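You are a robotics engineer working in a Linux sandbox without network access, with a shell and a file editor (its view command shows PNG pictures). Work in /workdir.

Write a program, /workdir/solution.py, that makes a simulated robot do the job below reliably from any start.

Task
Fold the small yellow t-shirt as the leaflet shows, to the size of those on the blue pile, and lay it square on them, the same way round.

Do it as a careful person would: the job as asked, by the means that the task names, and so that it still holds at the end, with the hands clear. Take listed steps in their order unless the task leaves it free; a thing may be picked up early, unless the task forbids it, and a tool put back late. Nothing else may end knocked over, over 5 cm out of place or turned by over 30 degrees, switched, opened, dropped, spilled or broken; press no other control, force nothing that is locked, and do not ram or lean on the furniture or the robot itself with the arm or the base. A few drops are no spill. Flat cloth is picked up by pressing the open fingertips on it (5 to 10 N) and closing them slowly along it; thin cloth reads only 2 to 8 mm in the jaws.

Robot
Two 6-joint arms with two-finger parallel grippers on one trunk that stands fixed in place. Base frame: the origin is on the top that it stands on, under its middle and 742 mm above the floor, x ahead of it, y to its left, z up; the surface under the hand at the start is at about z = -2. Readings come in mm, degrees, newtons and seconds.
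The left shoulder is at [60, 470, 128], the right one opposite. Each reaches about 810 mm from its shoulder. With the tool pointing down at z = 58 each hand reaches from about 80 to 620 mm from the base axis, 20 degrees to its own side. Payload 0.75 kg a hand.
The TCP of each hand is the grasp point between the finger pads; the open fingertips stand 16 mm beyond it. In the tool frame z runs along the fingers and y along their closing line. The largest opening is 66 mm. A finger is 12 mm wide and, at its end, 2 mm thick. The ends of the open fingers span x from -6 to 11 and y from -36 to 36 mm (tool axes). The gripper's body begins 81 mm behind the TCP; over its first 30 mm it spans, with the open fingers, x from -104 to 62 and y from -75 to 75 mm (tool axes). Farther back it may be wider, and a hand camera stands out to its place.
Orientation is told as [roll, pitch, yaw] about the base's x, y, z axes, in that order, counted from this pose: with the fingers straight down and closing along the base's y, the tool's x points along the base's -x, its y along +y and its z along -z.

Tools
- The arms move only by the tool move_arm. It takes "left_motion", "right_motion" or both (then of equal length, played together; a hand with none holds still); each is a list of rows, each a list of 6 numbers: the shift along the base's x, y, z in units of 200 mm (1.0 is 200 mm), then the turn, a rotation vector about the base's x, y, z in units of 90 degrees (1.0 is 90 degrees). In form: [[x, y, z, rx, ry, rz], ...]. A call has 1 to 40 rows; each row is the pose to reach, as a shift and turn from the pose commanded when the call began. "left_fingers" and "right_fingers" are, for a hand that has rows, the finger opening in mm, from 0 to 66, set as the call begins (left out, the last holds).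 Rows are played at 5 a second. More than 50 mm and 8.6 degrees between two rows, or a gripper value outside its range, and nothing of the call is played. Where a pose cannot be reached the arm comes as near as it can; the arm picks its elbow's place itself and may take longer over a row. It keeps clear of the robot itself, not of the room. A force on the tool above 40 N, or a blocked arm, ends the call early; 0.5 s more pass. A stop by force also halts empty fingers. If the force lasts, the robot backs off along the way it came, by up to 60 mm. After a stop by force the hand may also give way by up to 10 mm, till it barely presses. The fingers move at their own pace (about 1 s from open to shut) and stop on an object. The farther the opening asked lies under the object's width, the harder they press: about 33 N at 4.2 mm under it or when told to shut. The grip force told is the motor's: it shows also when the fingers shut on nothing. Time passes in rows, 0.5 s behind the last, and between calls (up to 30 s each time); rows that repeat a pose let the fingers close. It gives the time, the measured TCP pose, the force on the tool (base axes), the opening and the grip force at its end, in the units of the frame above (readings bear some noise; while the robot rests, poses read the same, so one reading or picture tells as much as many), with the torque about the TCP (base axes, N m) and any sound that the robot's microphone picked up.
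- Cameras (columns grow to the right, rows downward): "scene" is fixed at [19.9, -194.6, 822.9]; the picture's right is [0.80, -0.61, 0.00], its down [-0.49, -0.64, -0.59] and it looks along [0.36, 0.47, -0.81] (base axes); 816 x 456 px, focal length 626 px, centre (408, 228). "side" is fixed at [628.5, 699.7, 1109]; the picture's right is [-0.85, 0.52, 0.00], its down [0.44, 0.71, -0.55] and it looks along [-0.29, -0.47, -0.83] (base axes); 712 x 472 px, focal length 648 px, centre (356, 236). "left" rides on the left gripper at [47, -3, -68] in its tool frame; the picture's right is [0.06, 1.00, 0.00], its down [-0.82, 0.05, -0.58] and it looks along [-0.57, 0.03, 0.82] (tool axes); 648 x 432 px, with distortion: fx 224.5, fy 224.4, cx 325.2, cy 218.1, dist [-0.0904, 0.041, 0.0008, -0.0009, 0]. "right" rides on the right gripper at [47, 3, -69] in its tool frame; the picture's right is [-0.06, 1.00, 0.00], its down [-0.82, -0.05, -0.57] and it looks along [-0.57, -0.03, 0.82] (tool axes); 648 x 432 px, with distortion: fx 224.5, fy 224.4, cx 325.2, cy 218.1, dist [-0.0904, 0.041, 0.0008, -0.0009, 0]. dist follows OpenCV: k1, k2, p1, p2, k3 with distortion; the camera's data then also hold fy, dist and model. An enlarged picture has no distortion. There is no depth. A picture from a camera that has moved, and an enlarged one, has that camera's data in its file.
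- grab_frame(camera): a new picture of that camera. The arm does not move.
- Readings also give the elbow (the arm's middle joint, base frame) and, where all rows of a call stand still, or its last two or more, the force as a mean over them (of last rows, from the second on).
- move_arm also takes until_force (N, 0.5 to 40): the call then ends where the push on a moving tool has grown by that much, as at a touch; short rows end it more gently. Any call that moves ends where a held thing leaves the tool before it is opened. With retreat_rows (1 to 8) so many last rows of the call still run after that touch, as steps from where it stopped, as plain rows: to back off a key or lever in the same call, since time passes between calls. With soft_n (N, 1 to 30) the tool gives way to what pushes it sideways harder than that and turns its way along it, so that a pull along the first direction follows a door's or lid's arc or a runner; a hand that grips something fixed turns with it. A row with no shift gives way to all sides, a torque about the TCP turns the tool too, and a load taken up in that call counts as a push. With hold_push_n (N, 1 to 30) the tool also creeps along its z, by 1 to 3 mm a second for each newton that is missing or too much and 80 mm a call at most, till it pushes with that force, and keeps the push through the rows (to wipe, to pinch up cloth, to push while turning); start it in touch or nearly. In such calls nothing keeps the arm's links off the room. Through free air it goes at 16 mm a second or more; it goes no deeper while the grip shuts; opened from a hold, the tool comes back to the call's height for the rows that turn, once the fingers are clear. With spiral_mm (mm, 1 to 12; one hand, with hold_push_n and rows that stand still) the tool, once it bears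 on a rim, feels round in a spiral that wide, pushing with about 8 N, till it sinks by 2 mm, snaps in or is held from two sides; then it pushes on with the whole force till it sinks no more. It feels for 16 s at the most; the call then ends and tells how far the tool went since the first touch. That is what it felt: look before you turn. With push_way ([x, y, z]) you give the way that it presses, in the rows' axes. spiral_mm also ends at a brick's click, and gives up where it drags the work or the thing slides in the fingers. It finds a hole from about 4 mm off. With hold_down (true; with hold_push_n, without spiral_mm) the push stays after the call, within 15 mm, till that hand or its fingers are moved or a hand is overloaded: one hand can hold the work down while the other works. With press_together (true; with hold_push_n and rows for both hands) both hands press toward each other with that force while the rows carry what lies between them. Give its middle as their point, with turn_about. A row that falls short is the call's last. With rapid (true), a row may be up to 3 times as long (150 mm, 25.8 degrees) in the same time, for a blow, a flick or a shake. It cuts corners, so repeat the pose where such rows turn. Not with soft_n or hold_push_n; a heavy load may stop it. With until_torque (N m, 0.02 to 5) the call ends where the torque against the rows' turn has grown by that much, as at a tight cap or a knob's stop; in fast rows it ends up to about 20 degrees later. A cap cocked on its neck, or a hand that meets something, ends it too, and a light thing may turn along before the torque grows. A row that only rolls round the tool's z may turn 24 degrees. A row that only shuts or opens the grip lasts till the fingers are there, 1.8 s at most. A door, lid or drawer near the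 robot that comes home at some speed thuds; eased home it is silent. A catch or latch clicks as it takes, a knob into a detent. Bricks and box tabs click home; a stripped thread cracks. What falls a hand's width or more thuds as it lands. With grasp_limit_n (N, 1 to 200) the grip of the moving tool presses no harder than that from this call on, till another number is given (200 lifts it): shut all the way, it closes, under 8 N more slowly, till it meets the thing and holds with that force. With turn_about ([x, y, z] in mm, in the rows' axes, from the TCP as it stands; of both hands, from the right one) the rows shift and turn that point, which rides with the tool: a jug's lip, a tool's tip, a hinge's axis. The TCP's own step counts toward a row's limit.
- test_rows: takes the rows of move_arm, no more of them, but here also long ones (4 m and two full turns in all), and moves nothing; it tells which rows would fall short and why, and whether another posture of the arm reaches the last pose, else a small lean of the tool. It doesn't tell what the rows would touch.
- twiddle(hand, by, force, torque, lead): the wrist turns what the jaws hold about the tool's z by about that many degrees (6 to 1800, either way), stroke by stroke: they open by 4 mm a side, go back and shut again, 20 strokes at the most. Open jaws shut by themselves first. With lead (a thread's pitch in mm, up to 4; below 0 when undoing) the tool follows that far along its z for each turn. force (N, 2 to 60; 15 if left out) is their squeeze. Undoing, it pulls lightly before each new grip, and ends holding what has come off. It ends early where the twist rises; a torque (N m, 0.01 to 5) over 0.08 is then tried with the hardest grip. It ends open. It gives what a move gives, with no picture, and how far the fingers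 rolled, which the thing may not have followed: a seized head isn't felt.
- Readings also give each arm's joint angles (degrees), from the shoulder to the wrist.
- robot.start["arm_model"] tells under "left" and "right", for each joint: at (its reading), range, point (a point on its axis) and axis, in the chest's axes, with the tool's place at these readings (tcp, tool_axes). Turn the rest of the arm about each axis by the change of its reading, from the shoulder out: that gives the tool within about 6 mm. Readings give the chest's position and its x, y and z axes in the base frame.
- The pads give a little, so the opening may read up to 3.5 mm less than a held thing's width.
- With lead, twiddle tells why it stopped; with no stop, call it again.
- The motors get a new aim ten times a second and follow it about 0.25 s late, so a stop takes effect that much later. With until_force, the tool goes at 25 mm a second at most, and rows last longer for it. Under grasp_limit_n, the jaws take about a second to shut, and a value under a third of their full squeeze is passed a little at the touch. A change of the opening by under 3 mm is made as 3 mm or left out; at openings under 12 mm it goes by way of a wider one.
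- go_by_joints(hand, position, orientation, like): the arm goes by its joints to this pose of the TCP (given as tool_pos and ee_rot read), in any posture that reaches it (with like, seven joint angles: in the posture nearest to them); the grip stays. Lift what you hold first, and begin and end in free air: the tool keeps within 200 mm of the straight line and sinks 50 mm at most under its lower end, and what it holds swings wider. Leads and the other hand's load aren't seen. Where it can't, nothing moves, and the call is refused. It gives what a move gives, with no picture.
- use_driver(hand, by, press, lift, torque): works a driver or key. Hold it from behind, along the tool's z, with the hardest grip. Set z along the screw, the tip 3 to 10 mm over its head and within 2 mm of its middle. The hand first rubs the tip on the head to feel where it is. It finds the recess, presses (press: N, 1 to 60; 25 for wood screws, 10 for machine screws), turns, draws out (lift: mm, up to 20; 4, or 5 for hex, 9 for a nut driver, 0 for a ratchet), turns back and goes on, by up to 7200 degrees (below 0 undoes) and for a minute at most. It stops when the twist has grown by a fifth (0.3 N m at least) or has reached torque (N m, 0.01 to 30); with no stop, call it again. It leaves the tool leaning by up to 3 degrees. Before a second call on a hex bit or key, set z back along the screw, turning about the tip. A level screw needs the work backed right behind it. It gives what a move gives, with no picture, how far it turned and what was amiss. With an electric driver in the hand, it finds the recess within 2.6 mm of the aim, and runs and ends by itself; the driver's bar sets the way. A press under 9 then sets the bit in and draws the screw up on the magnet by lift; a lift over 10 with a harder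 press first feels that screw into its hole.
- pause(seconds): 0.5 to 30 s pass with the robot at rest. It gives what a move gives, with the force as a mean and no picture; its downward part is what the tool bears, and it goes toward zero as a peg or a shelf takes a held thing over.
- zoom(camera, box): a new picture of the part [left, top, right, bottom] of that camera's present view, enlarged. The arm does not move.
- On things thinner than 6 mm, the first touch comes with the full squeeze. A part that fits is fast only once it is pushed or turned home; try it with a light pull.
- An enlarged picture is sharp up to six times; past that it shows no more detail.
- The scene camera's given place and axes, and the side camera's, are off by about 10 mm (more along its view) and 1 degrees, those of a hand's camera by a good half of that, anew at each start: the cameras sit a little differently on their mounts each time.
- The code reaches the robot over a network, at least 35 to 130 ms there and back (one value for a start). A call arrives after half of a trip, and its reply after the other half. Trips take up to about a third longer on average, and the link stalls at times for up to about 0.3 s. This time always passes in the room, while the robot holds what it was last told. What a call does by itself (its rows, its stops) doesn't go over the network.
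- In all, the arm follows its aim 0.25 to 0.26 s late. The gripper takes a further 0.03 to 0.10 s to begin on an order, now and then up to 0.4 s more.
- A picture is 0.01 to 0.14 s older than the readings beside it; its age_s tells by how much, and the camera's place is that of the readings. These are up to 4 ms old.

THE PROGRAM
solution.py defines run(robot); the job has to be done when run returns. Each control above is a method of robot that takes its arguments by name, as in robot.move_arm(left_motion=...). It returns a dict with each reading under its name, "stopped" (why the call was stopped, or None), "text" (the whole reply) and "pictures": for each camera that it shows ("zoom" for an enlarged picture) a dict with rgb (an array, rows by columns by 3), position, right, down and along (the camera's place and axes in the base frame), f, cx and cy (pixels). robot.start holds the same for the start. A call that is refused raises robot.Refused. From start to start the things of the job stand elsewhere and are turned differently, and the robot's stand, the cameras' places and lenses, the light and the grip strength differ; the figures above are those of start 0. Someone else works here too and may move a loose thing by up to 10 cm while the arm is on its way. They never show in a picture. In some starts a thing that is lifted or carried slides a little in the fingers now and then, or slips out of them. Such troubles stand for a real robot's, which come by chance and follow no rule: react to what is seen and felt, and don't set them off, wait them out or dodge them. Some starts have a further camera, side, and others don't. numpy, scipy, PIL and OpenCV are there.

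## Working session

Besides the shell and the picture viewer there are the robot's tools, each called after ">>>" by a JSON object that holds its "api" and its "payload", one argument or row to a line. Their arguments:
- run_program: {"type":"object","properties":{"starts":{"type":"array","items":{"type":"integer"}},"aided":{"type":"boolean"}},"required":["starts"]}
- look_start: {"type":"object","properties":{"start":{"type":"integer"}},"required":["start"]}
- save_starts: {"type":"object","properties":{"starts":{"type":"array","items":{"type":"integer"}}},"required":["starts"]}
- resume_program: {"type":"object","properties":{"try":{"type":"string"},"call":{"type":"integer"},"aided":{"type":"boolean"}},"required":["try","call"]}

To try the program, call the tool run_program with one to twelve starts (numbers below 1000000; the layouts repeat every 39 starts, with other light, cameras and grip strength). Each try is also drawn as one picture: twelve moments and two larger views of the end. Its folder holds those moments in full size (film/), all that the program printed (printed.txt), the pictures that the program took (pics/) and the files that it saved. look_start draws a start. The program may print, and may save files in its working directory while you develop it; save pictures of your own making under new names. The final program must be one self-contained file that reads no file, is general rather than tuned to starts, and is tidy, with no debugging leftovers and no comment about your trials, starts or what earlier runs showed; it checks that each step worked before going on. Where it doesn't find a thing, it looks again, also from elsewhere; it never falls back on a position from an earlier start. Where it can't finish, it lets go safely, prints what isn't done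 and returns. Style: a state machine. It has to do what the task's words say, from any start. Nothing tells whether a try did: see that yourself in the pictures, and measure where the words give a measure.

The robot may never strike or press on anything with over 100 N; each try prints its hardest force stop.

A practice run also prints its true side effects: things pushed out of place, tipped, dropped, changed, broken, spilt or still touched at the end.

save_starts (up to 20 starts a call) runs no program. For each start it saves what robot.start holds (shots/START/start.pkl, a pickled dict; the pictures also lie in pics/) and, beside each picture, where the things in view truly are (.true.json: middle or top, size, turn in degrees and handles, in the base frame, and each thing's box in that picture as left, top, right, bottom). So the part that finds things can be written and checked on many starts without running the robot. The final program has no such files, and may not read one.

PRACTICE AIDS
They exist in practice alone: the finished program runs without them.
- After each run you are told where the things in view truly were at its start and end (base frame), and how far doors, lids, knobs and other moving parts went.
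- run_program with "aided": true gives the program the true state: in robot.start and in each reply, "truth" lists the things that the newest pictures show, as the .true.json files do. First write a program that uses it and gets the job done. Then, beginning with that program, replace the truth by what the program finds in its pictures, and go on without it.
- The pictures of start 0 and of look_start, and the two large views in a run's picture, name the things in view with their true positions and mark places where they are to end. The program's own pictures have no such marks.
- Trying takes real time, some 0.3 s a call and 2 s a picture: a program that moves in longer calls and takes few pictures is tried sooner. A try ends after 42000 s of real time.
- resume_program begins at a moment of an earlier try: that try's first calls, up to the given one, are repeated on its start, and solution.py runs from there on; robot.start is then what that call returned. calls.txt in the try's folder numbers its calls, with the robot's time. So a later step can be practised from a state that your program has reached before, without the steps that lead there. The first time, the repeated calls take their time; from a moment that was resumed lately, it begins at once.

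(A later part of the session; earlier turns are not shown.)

```bash
cd /workdir; ls; cat st2.sh; ./st2.sh 031
```

```text
chain.py
clean.py
close.py
crop.py
dev.py
ed.py
ends.py
exp
fake.py
fin.py
final_029.py
fk.sh
folds.py
fseq.sh
geo.py
hems.py
looksel.py
mk.sh
mont.py
om.py
ov.py
pick.py
pics
replay.py
rounds.py
rowm.py
rows.py
runs
seq.sh
sh.sh
shots
solution.py
src
src_014
src_016
src_017
src_018
src_019
src_020
src_021
src_022
src_023
src_024
src_025
src_026
src_027
src_028
src_029
src_030
st.py
st2.sh
start0
story.py
story2.py
summ.py
tr.py
v
ver.py
zo.py
#!/bin/bash
# st2.sh RUN: one compact story per try
for d in runs/$1_*; do echo "== ${d:14} $(( ${d:14} % 39 ))"; grep -E "^(BLOCK|ROUND|TROUBLE)" $d/notes.txt | sed -E 's/\[ *-?[0-9]+ +-?[0-9]+ +-?[0-9]+\] //g' | awk '/^ROUND/{printf "%dk/%s>%s ", $4/1000,$6,$NF; r=1; next} {if(r)print ""; r=0; print "   " substr($0,1,130)} END{if(r)print ""}' | sed 's/spread_by_//g;s/lay_by_//g;s/string_out/rope/g;s/BLOCK //'; done
== 1677 0
30k/0.0>rope 37k/0.59>rope 48k/0.0>rope 53k/0.34>ends 85k/0.69>ends 101k/0.96>hem 129k/0.94>sleeves 100k/0.93>hem 128k/0.93>sleeves 76k/0.89>ends 85k/0.13>rope 60k/0.0>finish 
== 1678 1
29k/0.0>rope 60k/0.0>ends 107k/0.98>hem 142k/0.98>fold_side 
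   packet [323 117] 168.2 [227 171   2   6] carry_to_pile
   laid [0 4] -2.8 [216 177   1   4] collar 12 [46] uncurl
   laid [1 1] -1.9 [217 175   4   5] collar 20 [39] check_edges
   edges [(2, 'r', 98), (1, 'r', -14)] rumple 0.102 finish
== 1680 3
29k/0.0>rope 62k/0.0>ends 103k/0.96>hem 138k/0.95>fold_side 
   packet [315 163] -178.4 [233 180   6   6] carry_to_pile
   laid [5 4] -1.5 [204 192   5   7] collar 12 [51] uncurl
   laid [8 4] -1.8 [216 193   3   7] collar 6 [43] square_up
   laid [10  0] -0.3 [217 193   4   8] collar 12 [42] square_up
   laid [ 2 -1] 0.2 [218 192   5   9] collar 10 [43] check_edges
   edges [(3, 'r', 35), (3, 'r', -93)] rumple 0.133 finish
== 1682 5
29k/0.0>rope 69k/0.0>ends 93k/0.38>ends 108k/0.96>hem 136k/0.95>fold_side 
   packet [326 108] 167.6 [234 180   3   6] carry_to_pile
   laid [28  1] 3.4 [204 201   3   4] collar 0 [58] uncurl
   laid [28  1] 1.6 [204 199   2   4] collar 0 [57] square_up
   laid [ 2 -2] 0.2 [203 191   4   7] collar -4 [56] square_up
   laid [ 2 -5] 1.3 [204 193   4  10] collar -4 [55] take_off
== 1684 7
30k/0.0>rope 68k/0.0>ends 98k/0.42>ends 108k/0.97>hem 138k/0.98>assess 143k/0.98>fold_side 
   packet [312 178] -178.3 [232 178   2   2] carry_to_pile
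   laid [  9 -15] 6.8 [193 182   6   7] collar 4 [58] uncurl
   laid [ 10 -12] 5.6 [203 180   5   5] collar -4 [54] square_up
   laid [ 5 -7] 2.8 [206 179   4   8] collar 2 [47] square_up
   laid [ 4 -6] 1.8 [205 178   3   7] collar 4 [49] take_off
== 1685 8
28k/0.0>rope 42k/0.0>ends 69k/0.0>ends 105k/0.91>hem 131k/0.89>assess 133k/0.89>fold_side 
   packet [311 167] -177.7 [214 164  21  16] assess
34k/0.0>rope 48k/0.18>finish 
== 1690 13
30k/0.0>rope 56k/0.0>ends 110k/0.97>hem 143k/0.98>assess 143k/0.97>fold_side 
   packet [320  56] -171.1 [234 165   2   5] carry_to_pile
   laid [ 1 -6] 1.8 [213 172   2   4] collar -10 [44] uncurl
   laid [ 1 -5] 1.1 [214 171   3   2] collar -24 [42] take_off
== 1692 15
30k/0.0>rope 61k/0.0>ends 95k/0.94>hem 138k/0.94>fold_side 
   packet [325 143] 178.0 [230 187   4   4] carry_to_pile
   laid [ 2 -2] 1.7 [213 193   2   5] collar 2 [53] uncurl
   laid [ 2 -3] 0.8 [218 194   2   6] collar 0 [46] check_edges
   edges [(10, 'r', 55), (3, 'r', -95)] rumple 0.118 finish
== 1699 22
30k/0.0>rope 60k/0.0>ends 90k/0.41>ends 109k/0.92>hem 136k/0.92>fold_side 
   packet [324   5] -180.0 [228 174   2   2] carry_to_pile
   laid [ 8 -6] 2.0 [211 179   2   2] collar -20 [45] uncurl
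   laid [ 9 -7] 2.6 [214 180   3   4] collar -26 [44] take_off
== 1704 27
29k/0.0>rope 62k/0.0>ends 96k/0.24>ends 102k/0.95>hem 132k/0.96>fold_side 
   packet [314 150] 171.7 [222 184   2   4] carry_to_pile
   laid [2 5] -2.2 [209 189   2   5] collar -10 [47] uncurl
   laid [2 3] -1.8 [211 188   2   5] collar -10 [43] uncurl
   laid [2 1] -1.3 [211 187   2   3] collar -2 [42] take_off
== 1708 31
29k/0.0>rope 57k/0.0>ends 91k/0.39>ends 105k/0.99>hem 137k/0.99>assess 138k/0.99>fold_side 
   packet [315 163] 179.5 [232 181   4  12] carry_to_pile
   laid [4 3] -1.8 [215 185   6   5] collar -36 [48] uncurl
   laid [4 2] -1.8 [216 185   5   4] collar -36 [46] take_off
== 1715 38
30k/0.0>rope 49k/0.0>ends 107k/0.97>hem 140k/0.98>fold_side 
   packet [317 111] 171.7 [230 162   3   2] carry_to_pile
   laid [ 0 -4] 1.2 [214 169   2   3] collar 18 [43] uncurl
   laid [ 0 -3] 1.1 [213 169   2   3] collar 6 [42] check_edges
   edges [(1, 'r', 99), (2, 'r', -97)] rumple 0.090 finish
```

```bash
cd /workdir; wc -l src/*.py; cat src/80_job.py
```

```text
    62 src/10_head.py
   103 src/20_kin.py
   126 src/30_view.py
   136 src/40_calib.py
   196 src/45_plan.py
   100 src/50_arms.py
   158 src/60_cloth.py
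   152 src/65_room.py
   202 src/70_hands.py
   137 src/75_places.py
   884 src/80_job.py
  2256 total

# ---------------------------------------------------------------- the job

# The left hand's poses for the first look (the right's are mirrored): place, yaw, lean and its bearing.
FIRST_LOOKS = [((230, 250, 380), 0, 0, 0), ((290, 230, 330), 70, 10, 0), ((185, 235, 330), -60, 3, 0),
               ((220, 170, 280), -110, 10, 0), ((200, 200, 300), 0, 18, 90), ((170, 190, 280), 110, 10, 0),
               ((200, 190, 200), 30, 20, 0), ((230, 190, 300), 0, -12, 0)]
MOST_ROUNDS, MOST_FAILURES, MOST_LAYINGS = 64, 7, 7

Sight = namedtuple("Sight", "cloth image views")
Grasp = namedtuple("Grasp", "point ridge")

# Laying the shirt down with two hands: the fingers' opening for the pinch, the widest gap between the
# hands, how far the shirt hangs down, how much of it is trailed out flat, and the fingers' lean at the end.
Lay = namedtuple("Lay", "opening gap hang trail lean")
SPREAD, FLAT = Lay(36, 470, 310, 310, 0.0), Lay(32, 298, 410, 415, 0.4)

# A fold: the fingers' opening, the arc's rise as a share of its radius, and the height and the opening
# at which the fingers let go.
Fold = namedtuple("Fold", "opening rise height release")
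SIDE_FOLD, HEM_FOLD = Fold(32, 0.5, 18, 50), Fold(32, 0.6, 30, 50)

# One hand's part in a fold: from where to where, how much it matters that the jaws close along the
# fold's way, and whether it takes a sleeve.
Move = namedtuple("Move", "start end strict sleeve", defaults=(3.0, False))


def first_possible(attempt, options):
    """What the attempt gives for the first of the options that the arms can do."""
    for option in options:
        try:
            return attempt(option)
        except NoWay:
            continue
    raise NoWay("the arms can do it in none of the ways")


def abreast(middle, across, gap, z, ridges, strict, lean=(0.0, 0.0)):
    """Stops for two hands that hold an edge between them; across is the bearing from right to left."""
    return {hand: Stop(at_height(middle + SIDE[hand] * gap / 2 * heading(across), z), ridges[hand] + across, strict,
                       False, lean) for hand in HANDS}


def round_the_mast(begin, end, count):
    """Evenly spaced points on a way for the middle between the hands that passes ahead of the robot's mast."""
    x, y = np.linspace(begin, end, 60).T
    x = np.where(abs(y) < 210, np.maximum(x, 150 * np.sqrt(abs(1 - (y / 210) ** 2))), x)
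    gone = np.r_[0, np.cumsum(np.hypot(np.diff(x), np.diff(y)))]
    return np.column_stack([np.interp(between(0, gone[-1], count), gone, part) for part in (x, y)])


def by_hand(stops):
    return {hand: [pair[hand] for pair in stops] for hand in stops[0]}


def leftward(v):
    """The bearing of the line from the right hand to the left, counted so that it passes through +y."""
    return np.pi / 2 + wrap(bearing(v) - np.pi / 2)


class Job:
    """The state machine. Each state is a method that does one step, checks it and names the next state."""

    def __init__(self, robot):
        self.robot, self.hands = robot, Hands(robot)
        self.planner, self.arms = self.hands.planner, self.hands.arms
        self.leaflet = self.leaflet_home = self.pile = self.sight = self.hem = self.packet = None
        self.pile_top, self.far_edge, self.rounds = 0.0, Frame((600, 0), 0.0), 0
        self.room, self.places, self.steps, self.failures = None, {}, [], 0
        self.last_held, self.least_span, self.tail, self.folded = [], 410, None, []
        self.hung_square, self.undone = False, "the shirt is not spread out"

    def run(self):
        state = self.look_around
        while state:
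            if state != self.assess:
                self.steps.append(state)
            try:
                following = state()
                state, self.failures = following, self.failures * (state == self.assess)
            except (Trouble, self.robot.Refused) as trouble:
                self.failures += 1
                state = self.recover(state, trouble)
        print("Not done: " + self.undone if self.undone else "The shirt lies folded on the pile.")
        if self.leaflet_home:
            print("Not done: the leaflet is not back in its place")

    def steps_since(self, *states):
        return list(itertools.takewhile(lambda step: step not in states, reversed(self.steps)))

    # ------------------------------------------------------------ getting to know the table

    def look_from(self, looks, take):
        views = []
        for point, yaw, lean, toward in looks:
            ways = {}
            for hand in HANDS:
                place = np.multiply(point, [1, SIDE[hand], 1])
                outward = azimuth(hand, place)
                axes = tool_axes(outward + SIDE[hand] * yaw * DEG, lean * DEG, outward + SIDE[hand] * toward * DEG)
                ways[hand] = [inverse(hand, place, axes)]
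            self.hands.go(ways, OPEN, step=80)
            views += [take(hand) for hand in HANDS]
        return views

    def look_around(self):
        """Calibrates the hands' cameras, and finds the leaflet, the pile and the table."""
        hands = self.hands
        views = self.look_from(FIRST_LOOKS, self.arms.view)
        for hand in HANDS:
            own = [view for view in views if view.hand == hand]
            hands.fingers[hand], hands.white[hand] = finger_mask(own), table_white(own)
            for view in own:
                view.clear, view.white = ~grown(hands.fingers[hand], 3), hands.white[hand]
        errors, points = calibrate(views, hands.fingers)
        if len(points) < 50 or max(abs(errors[hand] / ERROR_SPREAD).max() for hand in HANDS) > 8:
            raise Trouble("the pictures do not agree")
        self.arms.errors, self.planner.swivel_offset = errors, {hand: errors[hand][0] for hand in HANDS}
        for view in views:
            view.correct(errors[view.hand])
        self.pile = find_pile(views, 30.0)
        self.pile_top = self.pile and height_of(self.pile, points)
        if self.pile_top is None:
            raise Trouble("the pile is not found")
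        self.set_leaflet(find_leaflet(views, points, 0.0))
        self.look_at_pile()
        self.feel_table(is_yellow(mosaic(views, ROOM, 10.0)))
        self.set_leaflet(find_leaflet(views, points, self.planner.table))
        if self.leaflet is None:
            self.far_edge = find_far_edge(views, self.planner.table)
        return self.make_room

    def set_leaflet(self, frame):
        """Without a leaflet ahead, the hands keep out of the unseen room behind the robot."""
        self.leaflet = frame
        self.planner.things["leaflet"] = (leaflet_box(frame, self.planner.table) if frame else
                                          Box(np.array([-300, 0, 120]), np.eye(3), (200, 400, 150)))

    def set_pile(self, pile):
        self.pile, self.planner.things["pile"] = pile, pile_box(pile, self.pile_top + 5)

    def look_at_pile(self):
        for most_dent in (15, 15, 40):
            known = self.places and self.pile
            pile = (find_pile([self.view_of_pile()], self.pile_top, known)
                    or find_pile(self.look_from(FIRST_LOOKS[:4], self.hands.view), self.pile_top, known))
            if pile:
                moved = norm(middle_of(pile) - middle_of(self.pile))
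                self.set_pile(pile)
                if moved < 25 and pile.dent < most_dent:
                    return
        raise Trouble("the pile is not found")

    def watch_pile(self, views):
        """Chooses the places anew if these views show all of the pile, and somewhere else."""
        with contextlib.suppress(Trouble):
            pile = find_pile(views, self.pile_top, self.pile)
            whole = pile and max(abs(pile.length - self.pile.length), abs(pile.width - self.pile.width), pile.dent) < 18
            if whole and norm(middle_of(pile) - middle_of(self.pile)) > 20:
                self.set_pile(self.pile._replace(frame=pile.frame))
                self.choose_places()

    def view_of_pile(self, side=0):
        """A picture from above the pile, or from above its edge on this side."""
        target = at_height(middle_of(self.pile) + 100 * side * self.pile.frame.across, self.pile_top)
        nearer = "left" if self.pile.frame.origin[1] > 0 else "right"

        def view(option):
            hand, distance, quarters = option
            posture = looking(hand, target, distance, self.pile.frame.angle + quarters * np.pi / 2)
            if self.planner.clearance(hand, body(hand, posture, OPEN)) < 15:
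                raise NoWay("no room for the camera")
            self.hands.travel({hand: [posture], OTHER[hand]: [parked(OTHER[hand])]}, OPEN)
            return self.hands.view(hand)

        turns = (0, 2) if side else (1, -1, 0, 2)
        return first_possible(view, itertools.product((nearer, OTHER[nearer]), (400, 360, 320), turns))

    def feel_table(self, shirt):
        """Each hand touches the bare table at a free spot."""
        room = Places(self.planner, Frame((370, 0), 0.0))
        free = np.minimum.reduce([room.tall, room.low + 30, ROOM.cell * ndimage.distance_transform_edt(~shirt) + 30])
        ways = {}
        for hand in HANDS:
            score = np.minimum(free, 90) - 0.1 * norm(ROOM.xy - [260, SIDE[hand] * 190])
            spot = ROOM.xy.reshape(-1, 2)[np.argmax(score - 100 * (SIDE[hand] * ROOM.xy[..., 1] < 110))]
            ways[hand] = [Stop(at_height(spot, self.pile_top - 30), azimuth(hand, spot), 1.0, True)]
        self.hands.press({hand: path[0] for hand, path in self.hands.plan_anew(ways, 30)[0].items()}, 30)
        self.hands.level = {hand: self.hands.tips(hand)[2] for hand in HANDS}
        self.planner.table = np.mean(list(self.hands.level.values()))
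        self.hands.nudge(dict.fromkeys(HANDS, 80 * UP))

    def choose_places(self):
        self.room = Places(self.planner, self.far_edge)
        collar_far = self.pile.frame.along[0] < 0
        self.places = {"rope": self.room.for_rope(), "spread": self.room.for_spread(collar_far),
                       "flat": self.room.for_flat(collar_far, self.pile.frame.origin[1] > 0)}

    def make_room(self):
        """Sets the leaflet back for the time being if the shirt could not lie flat before it."""
        if self.leaflet_home:
            self.look_at_leaflet()
        self.choose_places()
        if self.leaflet:
            now, back, cost = self.leaflet, Frame((515, self.leaflet.origin[1]), 0.0), self.places["flat"][0].cost
            self.set_leaflet(back)
            self.choose_places()
            self.set_leaflet(now)
            if cost - self.places["flat"][0].cost > 0.8:
                self.leaflet_home = self.leaflet_home or now
                self.slide_leaflet(back)
            self.choose_places()
        return self.assess

    def look_at_leaflet(self):
        views = []
        for looks in ([FIRST_LOOKS[4], FIRST_LOOKS[6], FIRST_LOOKS[7]], FIRST_LOOKS[:3]):
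            views += self.look_from(looks, self.hands.view)
            points = points_in_space(views)
            off_pile = box_distance(self.planner.things["pile"], at_height(points, self.pile_top)) > 20
            frame = find_leaflet(views, points[off_pile], self.planner.table)
            if frame:
                return self.set_leaflet(frame)
        raise Trouble("the leaflet is not found")

    def slide_leaflet(self, goal):
        """Takes the leaflet by its two side edges and slides it there, or as far as it goes lightly."""
        frames = [Frame(x[:2], x[2]) for x in np.linspace([*self.leaflet.origin, self.leaflet.angle],
                                                          [*goal.origin, goal.angle], 5)]

        def way(hand, dip, skew, roll):
            finger = turn([0, 0, SIDE[hand] * skew]) @ [0, -SIDE[hand] * np.cos(dip), -np.sin(dip)]
            side = roll * unit(np.cross([1, 0, 0], finger))
            tool = np.column_stack([side, np.cross(finger, side), finger])
            path = []
            for frame, back in [(frames[0], 95), *((frame, 0) for frame in frames), (frames[-1], 70)]:
                card = spin(2, frame.angle) @ spin(1, CARD_LEAN)
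                point = card @ ([0, SIDE[hand] * (CARD_HALF_WIDTH - 32), 105] - back * finger)
                path.append(inverse(hand, at_height(frame.origin, self.planner.table) + point, card @ tool))
            path = np.array(path)
            gap = self.planner.clearance(hand, body(hand, path[:1], 50)).min()
            return (min(joint_room(path).min(), 0.2) - 0.3 * skew - 0.02 * max(0, 10 - gap)
                    - 0.1 * abs(np.diff(path, axis=0)).max()), path

        paths = {hand: max((way(hand, dip * DEG, skew * DEG, roll) for dip in (22, 32) for skew in (0, 8, 16, 24)
                            for roll in (1, -1)), key=lambda found: found[0])[1] for hand in HANDS}
        paths = {hand: np.clip(path, JOINT_LOW, JOINT_HIGH) for hand, path in paths.items()}
        self.hands.travel({hand: [shifted(hand, path[0], [-90, 0, 70]), path[0]] for hand, path in paths.items()}, 56)
        try:
            self.hands.go({hand: path[1:2] for hand, path in paths.items()}, step=20)
            self.hands.nudge(dict.fromkeys(HANDS, 0), 0, grasp_limit_n=14)
            held = self.leaflet.local(self.hands.middle())
            self.hands.go({hand: path[2:-1] for hand, path in paths.items()}, step=20, until_force=13)
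            angle = bearing(self.hands.tips("left") - self.hands.tips("right")) - np.pi / 2
            self.set_leaflet(Frame(Frame(self.hands.middle(), angle).place(-held), angle))
        finally:
            self.hands.nudge(dict.fromkeys(HANDS, 0), 50, grasp_limit_n=200)
            self.hands.go({hand: [shifted(hand, self.arms.joints(hand), extra - 75 * self.arms.aim(hand)[1][:, 2])
                                  for extra in ([0, 0, 0], [-100, 0, 80])] for hand in HANDS})
        self.hands.travel({hand: [parked(hand)] for hand in HANDS}, OPEN)
        self.look_at_leaflet()

    # ------------------------------------------------------------ spreading the shirt out

    def look(self, height=4.0):
        """The shirt from above, looked for farther afield if it is not in the middle."""
        views, aside = [], -40 * np.sign(self.pile.frame.origin[1])
        for x, y in ((245, 155), (330, 400), (180, 170)):
            self.hands.travel({hand: [looking(hand, np.array([x, aside + SIDE[hand] * y, 0]), 450,
                                              -SIDE[hand] * np.pi / 2)] for hand in HANDS}, OPEN)
            views += [self.hands.view(hand) for hand in HANDS]
            mask, seen = self.shirt_in(views, self.planner.table + height)
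            if mask.sum() > 4000 and ((grown(mask, 3) & ~seen).sum() < 50 or len(views) == 6):
                self.sight = Sight(Outline(MAP, mask), mosaic(views, MAP, self.planner.table + height), views)
< truncated lines 287-632 >
...self.hem
        side = -self.folded[0] if self.folded else self.pile_side()
        low, high = self.middle_line()

        def over(point, middle, upward, share):
            u, v = hem.local(point)
            return point, hem.place((u + upward, middle + side * share * self.pile.width - (v - middle) / 2))

        corner = Move(*over(cloth.inside(hem.place((28, side * HALF_HEM)), 8), low, -4, 0.79), strict=20)
        cuffs = [Move(*over(point, high, 10, 0.63), sleeve=True)
                 for point in np.linspace(self.cuff(side), hem.place((335, side * 150)), 4)]
        self.fold_over([[cuff, corner] for cuff in cuffs], -side * hem.across, SIDE_FOLD)
        self.folded.append(side)
        return self.check_side

    def find_folded(self):
        """Finds the shirt's frame anew from its creases and its straight edges."""
        cloth = self.look(7)
        rim = [along_polyline([(0, -60), (0, 60)], 12)]
        for side in (1, -1):
            v, end = (self.pile.width / 2, 380) if side in self.folded else (HALF_HEM + 3, 220)
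            rim.append(along_polyline([(20, side * v), (end, side * v)], 12))
        self.hem, depths = cloth.fit(self.hem, np.concatenate(rim), 1.0)
        if np.median(abs(depths)) > 8:
            raise Trouble("the side did not fold straight")
        return cloth

    def check_side(self):
        cloth = self.find_folded()
        u, v = self.hem.local(cloth.rim).T
        if (self.folded[-1] * v).max() > self.pile.width / 2 + 22 and self.steps[-4:].count(self.tuck_in) < 2:
            return self.tuck_in
        if len(self.folded) == 1:
            if self.make_way(need_of_side(-self.folded[0], True)):
                self.find_folded()
            return self.fold_side
        if abs(self.neck(self.hem) or 0) > 25:
            return self.assess
        for worth in (0.7, 5.0, 30.0):
            if not self.make_way(NEED_OF_HEM, worth):
                break
            self.find_folded()
        return self.fold_hem

    def tuck_in(self):
        """Lays in what still sticks out on the side just folded."""
        cloth, side = self.sight.cloth, self.folded[-1]
        point = cloth.inside(cloth.rim[np.argmax(side * self.hem.local(cloth.rim)[:, 1])], 8)
        u, v = self.hem.local(point)
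        end = self.hem.place((325, side * np.clip(3 * (118 - side * v), -35, 35)) if u > 270 else (u, 35 * side))
        self.fold_over([[Move(point, end)]], -side * self.hem.across, SIDE_FOLD)
        return self.check_side

    def fold_hem(self):
        """Takes the hem up to the collar, so far that the packet gets the pile's length.

        The shirt slips toward the lifted hem, unless its collar hangs over the table's edge.
        """
        self.undone = "the hem is not folded up"
        cloth, hem = self.sight.cloth, self.hem
        u, v = hem.local(cloth.rim).T
        at_hem, at_collar = np.r_[v[u < 25], 0], np.r_[v[abs(u - 360) < 10], 0]
        half, slip = np.clip(np.ptp(at_hem) / 2 - 16, 58, 68), 16 * (self.overhang() < 0)
        far = np.clip(u.max(), 424, 436) + 378 - slip - 2 * self.pile.length

        def move(side, aside):
            start = cloth.inside(hem.place((0, (at_hem.min() + at_hem.max()) / 2 + side * aside)), 9)
            end = far - hem.local(start)[0], (at_collar.min() + at_collar.max()) / 2 + side * (aside + 4)
            return Move(start, hem.place(end))

        self.fold_over([[move(side, half + wider) for side in (1, -1)] for wider in (0, 5, -5, 10)], hem.along, HEM_FOLD)
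        self.make_way(NEED_OF_PACKET)
        return self.check_packet

    def check_packet(self):
        """On the table the packet is a little longer and narrower than it will be on the pile."""
        self.undone = "the shirt is not folded to the pile's size"
        self.look_at_pile()
        self.packet = fit_block(self.look(10), self.hem.angle)
        return self.carry_to_pile if self.off_size(12, -4, 1.15) < 14 + self.rounds / 6 else self.assess

    def off_size(self, longer=4, wider=5, bulging=1.6):
        """How far the packet is from being square and this much larger than the pile's top."""
        packet, pile = self.packet, self.pile
        return max(abs(packet.length - longer - pile.length), abs(packet.width - wider - pile.width),
                   bulging * packet.bulge)

    # ------------------------------------------------------------ laying it on the pile

    def carry_stops(self, packet, held):
        """Stops that hang the packet up by these two places of its frame and lay it on the pile the other side up."""
        pile, top, frame = self.pile.frame, self.pile_top, packet.frame
        left = np.sign(frame.across[1])
        first, last = leftward(left * frame.across), leftward(-left * pile.across)
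        (hang, off), (uneven, gap) = np.mean(held, 0), held[0] - held[1]
        gap, ridges, high, stops = max(122, abs(gap) - 3), dict.fromkeys(HANDS, 0.0), top + hang + 35, []
        for share in (0.15, 0.45, 0.75, 1):
            stops.append(abreast(frame.place((hang - 0.7 * hang * share ** 1.5, off)), first, gap, high * share,
                                 ridges, 2.0, (0.8 * share - 0.6) * frame.along))
        touch, lie = np.array([-23, 12 * np.sign(pile.local((0, 0))[1]) - off]), np.array([hang, -off])
        for point, across in zip(round_the_mast(frame.place((0.3 * hang, off)), pile.place(touch), 7), between(first, last, 7)):
            stops.append(abreast(point, across, gap, high, ridges, 2.0, -0.5 * pile.along))
        for share in np.linspace(0, 1, 8):
            z = top + hang - 5 - (hang - 43) * share ** 1.25
            stops.append(abreast(pile.place(touch + share * (lie - touch)), last, gap, z, ridges, 3.0, -0.6 * pile.along))
        for pair, lying in zip(stops, np.r_[np.zeros(11), np.linspace(0, 1, 8)]):
            for hand, stop in pair.items():
                sag = self.hands.level[hand] - self.planner.table + give(hand, stop.point) / 2 - 4
                stop.point[:] += SIDE[hand] * uneven / 2 * at_height(lying * pile.along, 1 - lying) + sag * UP
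        return by_hand(stops)

    def carry_to_pile(self):
        """Hangs the packet from all layers of its collar end, which keeps its folds shut, and lays it on the pile."""
        self.undone = "the shirt is not on the pile"
        hands, packet, frame = self.hands, self.packet, self.packet.frame
        past_hem = max(55, 2 * packet.length - 395)
        opening = min(past_hem, OPEN)
        u, v = frame.local(self.sight.cloth.rim).T

        def plan(across):
            held = np.array([(u[abs(v - place) < 8].max(initial=packet.length - 35) + 6 - past_hem, place)
                             for place in np.sign(frame.across[1]) * np.array(across)])
            grips = {hand: Stop(at_height(frame.place(place + (opening / 2, 0)), hands.level[hand] + 4),
                                frame.angle + np.pi / 2, 3.0, True, slope=-0.15 * frame.along)
                     for hand, place in zip(HANDS, held)}
            ways = self.carry_stops(packet, held)
            return hands.plan_anew({hand: [grips[hand]._replace(yaw=way[0].yaw), *way] for hand, way in ways.items()},
                                   opening)[0]

        paths = first_possible(plan, [(64, -64), (69, -69), (40, -70), (70, -40)])
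        paths = hands.pinch(paths, opening, dict.fromkeys(HANDS, -frame.along))
        ways = self.carry_stops(packet, frame.local([
            hands.tips(hand) + opening / 2 * hands.jaws_toward(hand, -frame.along) for hand in HANDS]))
        paths = np.stack([hands.eased_apart([paths[hand][k] for hand in HANDS], [ways[hand][k].point for hand in HANDS])
                          for k in range(19)], 1)
        for begin, end, step in ((0, 12, 45), (12, 19, 30)):
            hands.go(dict(zip(HANDS, paths[:, begin:end])), step=step)
            hands.settle({hand: way[end - 1].point for hand, way in ways.items()}, 3)
        hands.let_uncurl(HANDS, OPEN, self.pile.frame.along)
        return self.check_pile

    def check_pile(self):
        """Measures the shirt on the pile and chooses what is still to be put right."""
        view, z = self.view_of_pile(), self.pile_top + 20
        self.sight = Sight(Outline(MAP, convex(self.shirt_in([view], z)[0])), mosaic([view], MAP, z), [view])
        self.set_pile(pile_under(view, self.pile, self.pile_top))
        self.undone = "the shirt is not folded neatly"
        pile, packet = with_rim(self.pile), fit_block(self.sight.cloth, self.pile.frame.angle)
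        self.packet, since = packet, self.steps_since(self.carry_to_pile)
        if not self.print_shows() or self.off_size() > 35:
            return self.take_off
        rumpled, collar = rumples(self.sight.image, packet), find_collar(self.sight.image, packet)
        if since.count(self.uncurl) < (2 if rumpled > 0.15 else 1):
            return self.uncurl
        if self.off_size() > 25 or abs(collar) > 20 + self.rounds / 10 or rumpled > 0.155 + self.rounds / 2000:
            return self.take_off
        self.undone = "the shirt does not lie square on the pile"
        off = pile.frame.local(corners_of(packet)) - pile.frame.local(corners_of(pile))
        short, aside = off[:2].mean(0)
        tolerance, tries = (14, 1) if short < -3 else (10, 2)
        if abs(off).max() > tolerance and max(short, abs(aside)) > 4 and since.count(self.square_up) < tries:
            return self.square_up
        if max(abs(off).max() - 1, self.off_size()) > 15 + self.rounds / 15:
            return self.take_off
        return self.check_edges

    def check_edges(self):
        """Looks down each side in turn, since what hangs over the pile's edge is hidden from above its middle."""
        self.undone = "a part of the shirt sticks out"
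        for side in (1, -1):
            shirt = Outline(MAP, self.shirt_in([self.view_of_pile(side)], self.pile_top + 15)[0])
            if sticking_out(shirt, self.packet, side) > 10 + self.rounds / 15:
                return self.take_off
        self.undone = None
        return self.finish

    def on_packet(self, local, slope):
        """A stop for pressing on the shirt on the pile with the jaws lengthwise."""
        frame = self.packet.frame
        return Stop(at_height(frame.place(local), self.pile_top + 12), frame.angle + np.pi / 2, 3.0, True,
                    slope=slope * frame.along)

    def uncurl(self):
        """Holds the chest down with one finger of each hand and strokes the collar end flat with the other."""
        hands, along = self.hands, self.packet.frame.along
        paths = first_possible(
            lambda across: self.share_out(across, lambda hand, v: [self.on_packet((self.packet.length - 58, v), 0.17)], 40),
            [(60, -60), (0,), (45,), (-45,)])
        hands.press({hand: path[0] for hand, path in paths.items()}, 12)
        hands.keep_one_finger(paths, OPEN, along)
        self.arms.play({hand: [shifted(hand, self.arms.joints(hand), at_height(on * along, rise))
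                               for on, rise in ((0, 15), (10, 35), (15, 70))] for hand in paths})
        return self.check_pile

    def square_up(self):
        """Takes the shirt by its folded end, or over the pile if that end hangs down, and draws it to the pile's end."""
        hands, frame, pile = self.hands, self.packet.frame, with_rim(self.pile)
        short = pile.frame.local(frame.origin)[0]
        inset = 24 - short if short < -3 else 12
        paths = first_possible(
            lambda across: self.share_out([across], lambda hand, v: [self.on_packet((inset, v), 0.0)], 36),
            (0, 30, -30, 55, -55))
        hands.press({hand: path[0] for hand, path in paths.items()}, 36)
        hands.keep_one_finger(paths, 0, frame.along)
        shift = pile.frame.place((min((pile.length - self.packet.length) / 2, short, 4), 0)) - frame.origin
        goals = {hand: hands.tips(hand) + at_height(shift, 14.0) for hand in paths}
        hands.nudge({hand: (give(hand, goal) + 16) * UP for hand, goal in goals.items()})
        hands.settle(goals, 4)
        hands.let_uncurl(paths, 40, -frame.along)
        return self.check_pile

    def take_off(self):
        """Lifts the shirt straight up off the pile by a corner of its collar end, to fold it anew."""
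        if self.steps.count(self.carry_to_pile) >= MOST_LAYINGS or self.rounds > MOST_ROUNDS - 14:
            return self.finish
        tips = sorted(corners_of(self.packet)[2:], key=lambda tip: abs(tip[1]))
        return self.hang_from([Grasp(self.sight.cloth.inside(tip, 30), self.packet.frame.angle) for tip in tips], 330)

    # ------------------------------------------------------------ ending

    def put_down(self):
        """Lets the shirt hang from one hand, lays it on the free part of the table and gets the hands clear."""
        hands = self.hands
        holders = sorted((hand for hand in hands.holding if self.arms.opening(hand) >= 0.5),
                         key=lambda hand: SIDE[hand] * self.pile.frame.origin[1])[:1]
        hands.holding = set(holders)
        hands.let_go([hand for hand in HANDS if hand not in holders])
        for hand in holders:
            hands.travel({OTHER[hand]: [parked(OTHER[hand])]})
            hands.go(first_possible(lambda place: hands.plan_on(
                {hand: self.rope_stops(hand, hands.tips(hand) + 30 * UP, 0.0, place)}), self.places["rope"][:4]), step=70)
            hands.let_go([hand])

    def recover(self, state, trouble):
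        """Lets go safely after a step has failed, and names the state that takes a new look."""
        print("%s: %s" % (state.__name__, str(trouble)[:80]))
        try:
            self.put_down()
        except (Trouble, self.robot.Refused):
            self.hands.holding = set()
            with contextlib.suppress(self.robot.Refused):
                self.arms.play({hand: [shifted(hand, self.arms.joints(hand), 40 * UP)] for hand in HANDS}, 30)
        if state == self.finish:
            return self.finish if self.steps.count(state) < 3 else None
        if not self.places:
            return self.look_around if self.failures < 3 else None
        if self.failures > MOST_FAILURES:
            return self.finish
        if state in (self.make_room, self.check_packet, self.check_pile, self.check_edges) and self.failures < 2:
            return state
        return self.check_pile if state in (self.uncurl, self.square_up) else self.assess

    def finish(self):
        """Puts the leaflet back where it stood and takes the hands clear."""
        if self.leaflet_home:
            self.look_at_leaflet()
            self.slide_leaflet(self.leaflet_home)
            if norm(self.leaflet.origin - self.leaflet_home.origin) > 25:
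                raise Trouble("the leaflet is not back in its place")
            self.leaflet_home = None
        self.hands.travel({hand: [parked(hand)] for hand in HANDS}, OPEN)


def run(robot):
    Job(robot).run()
```

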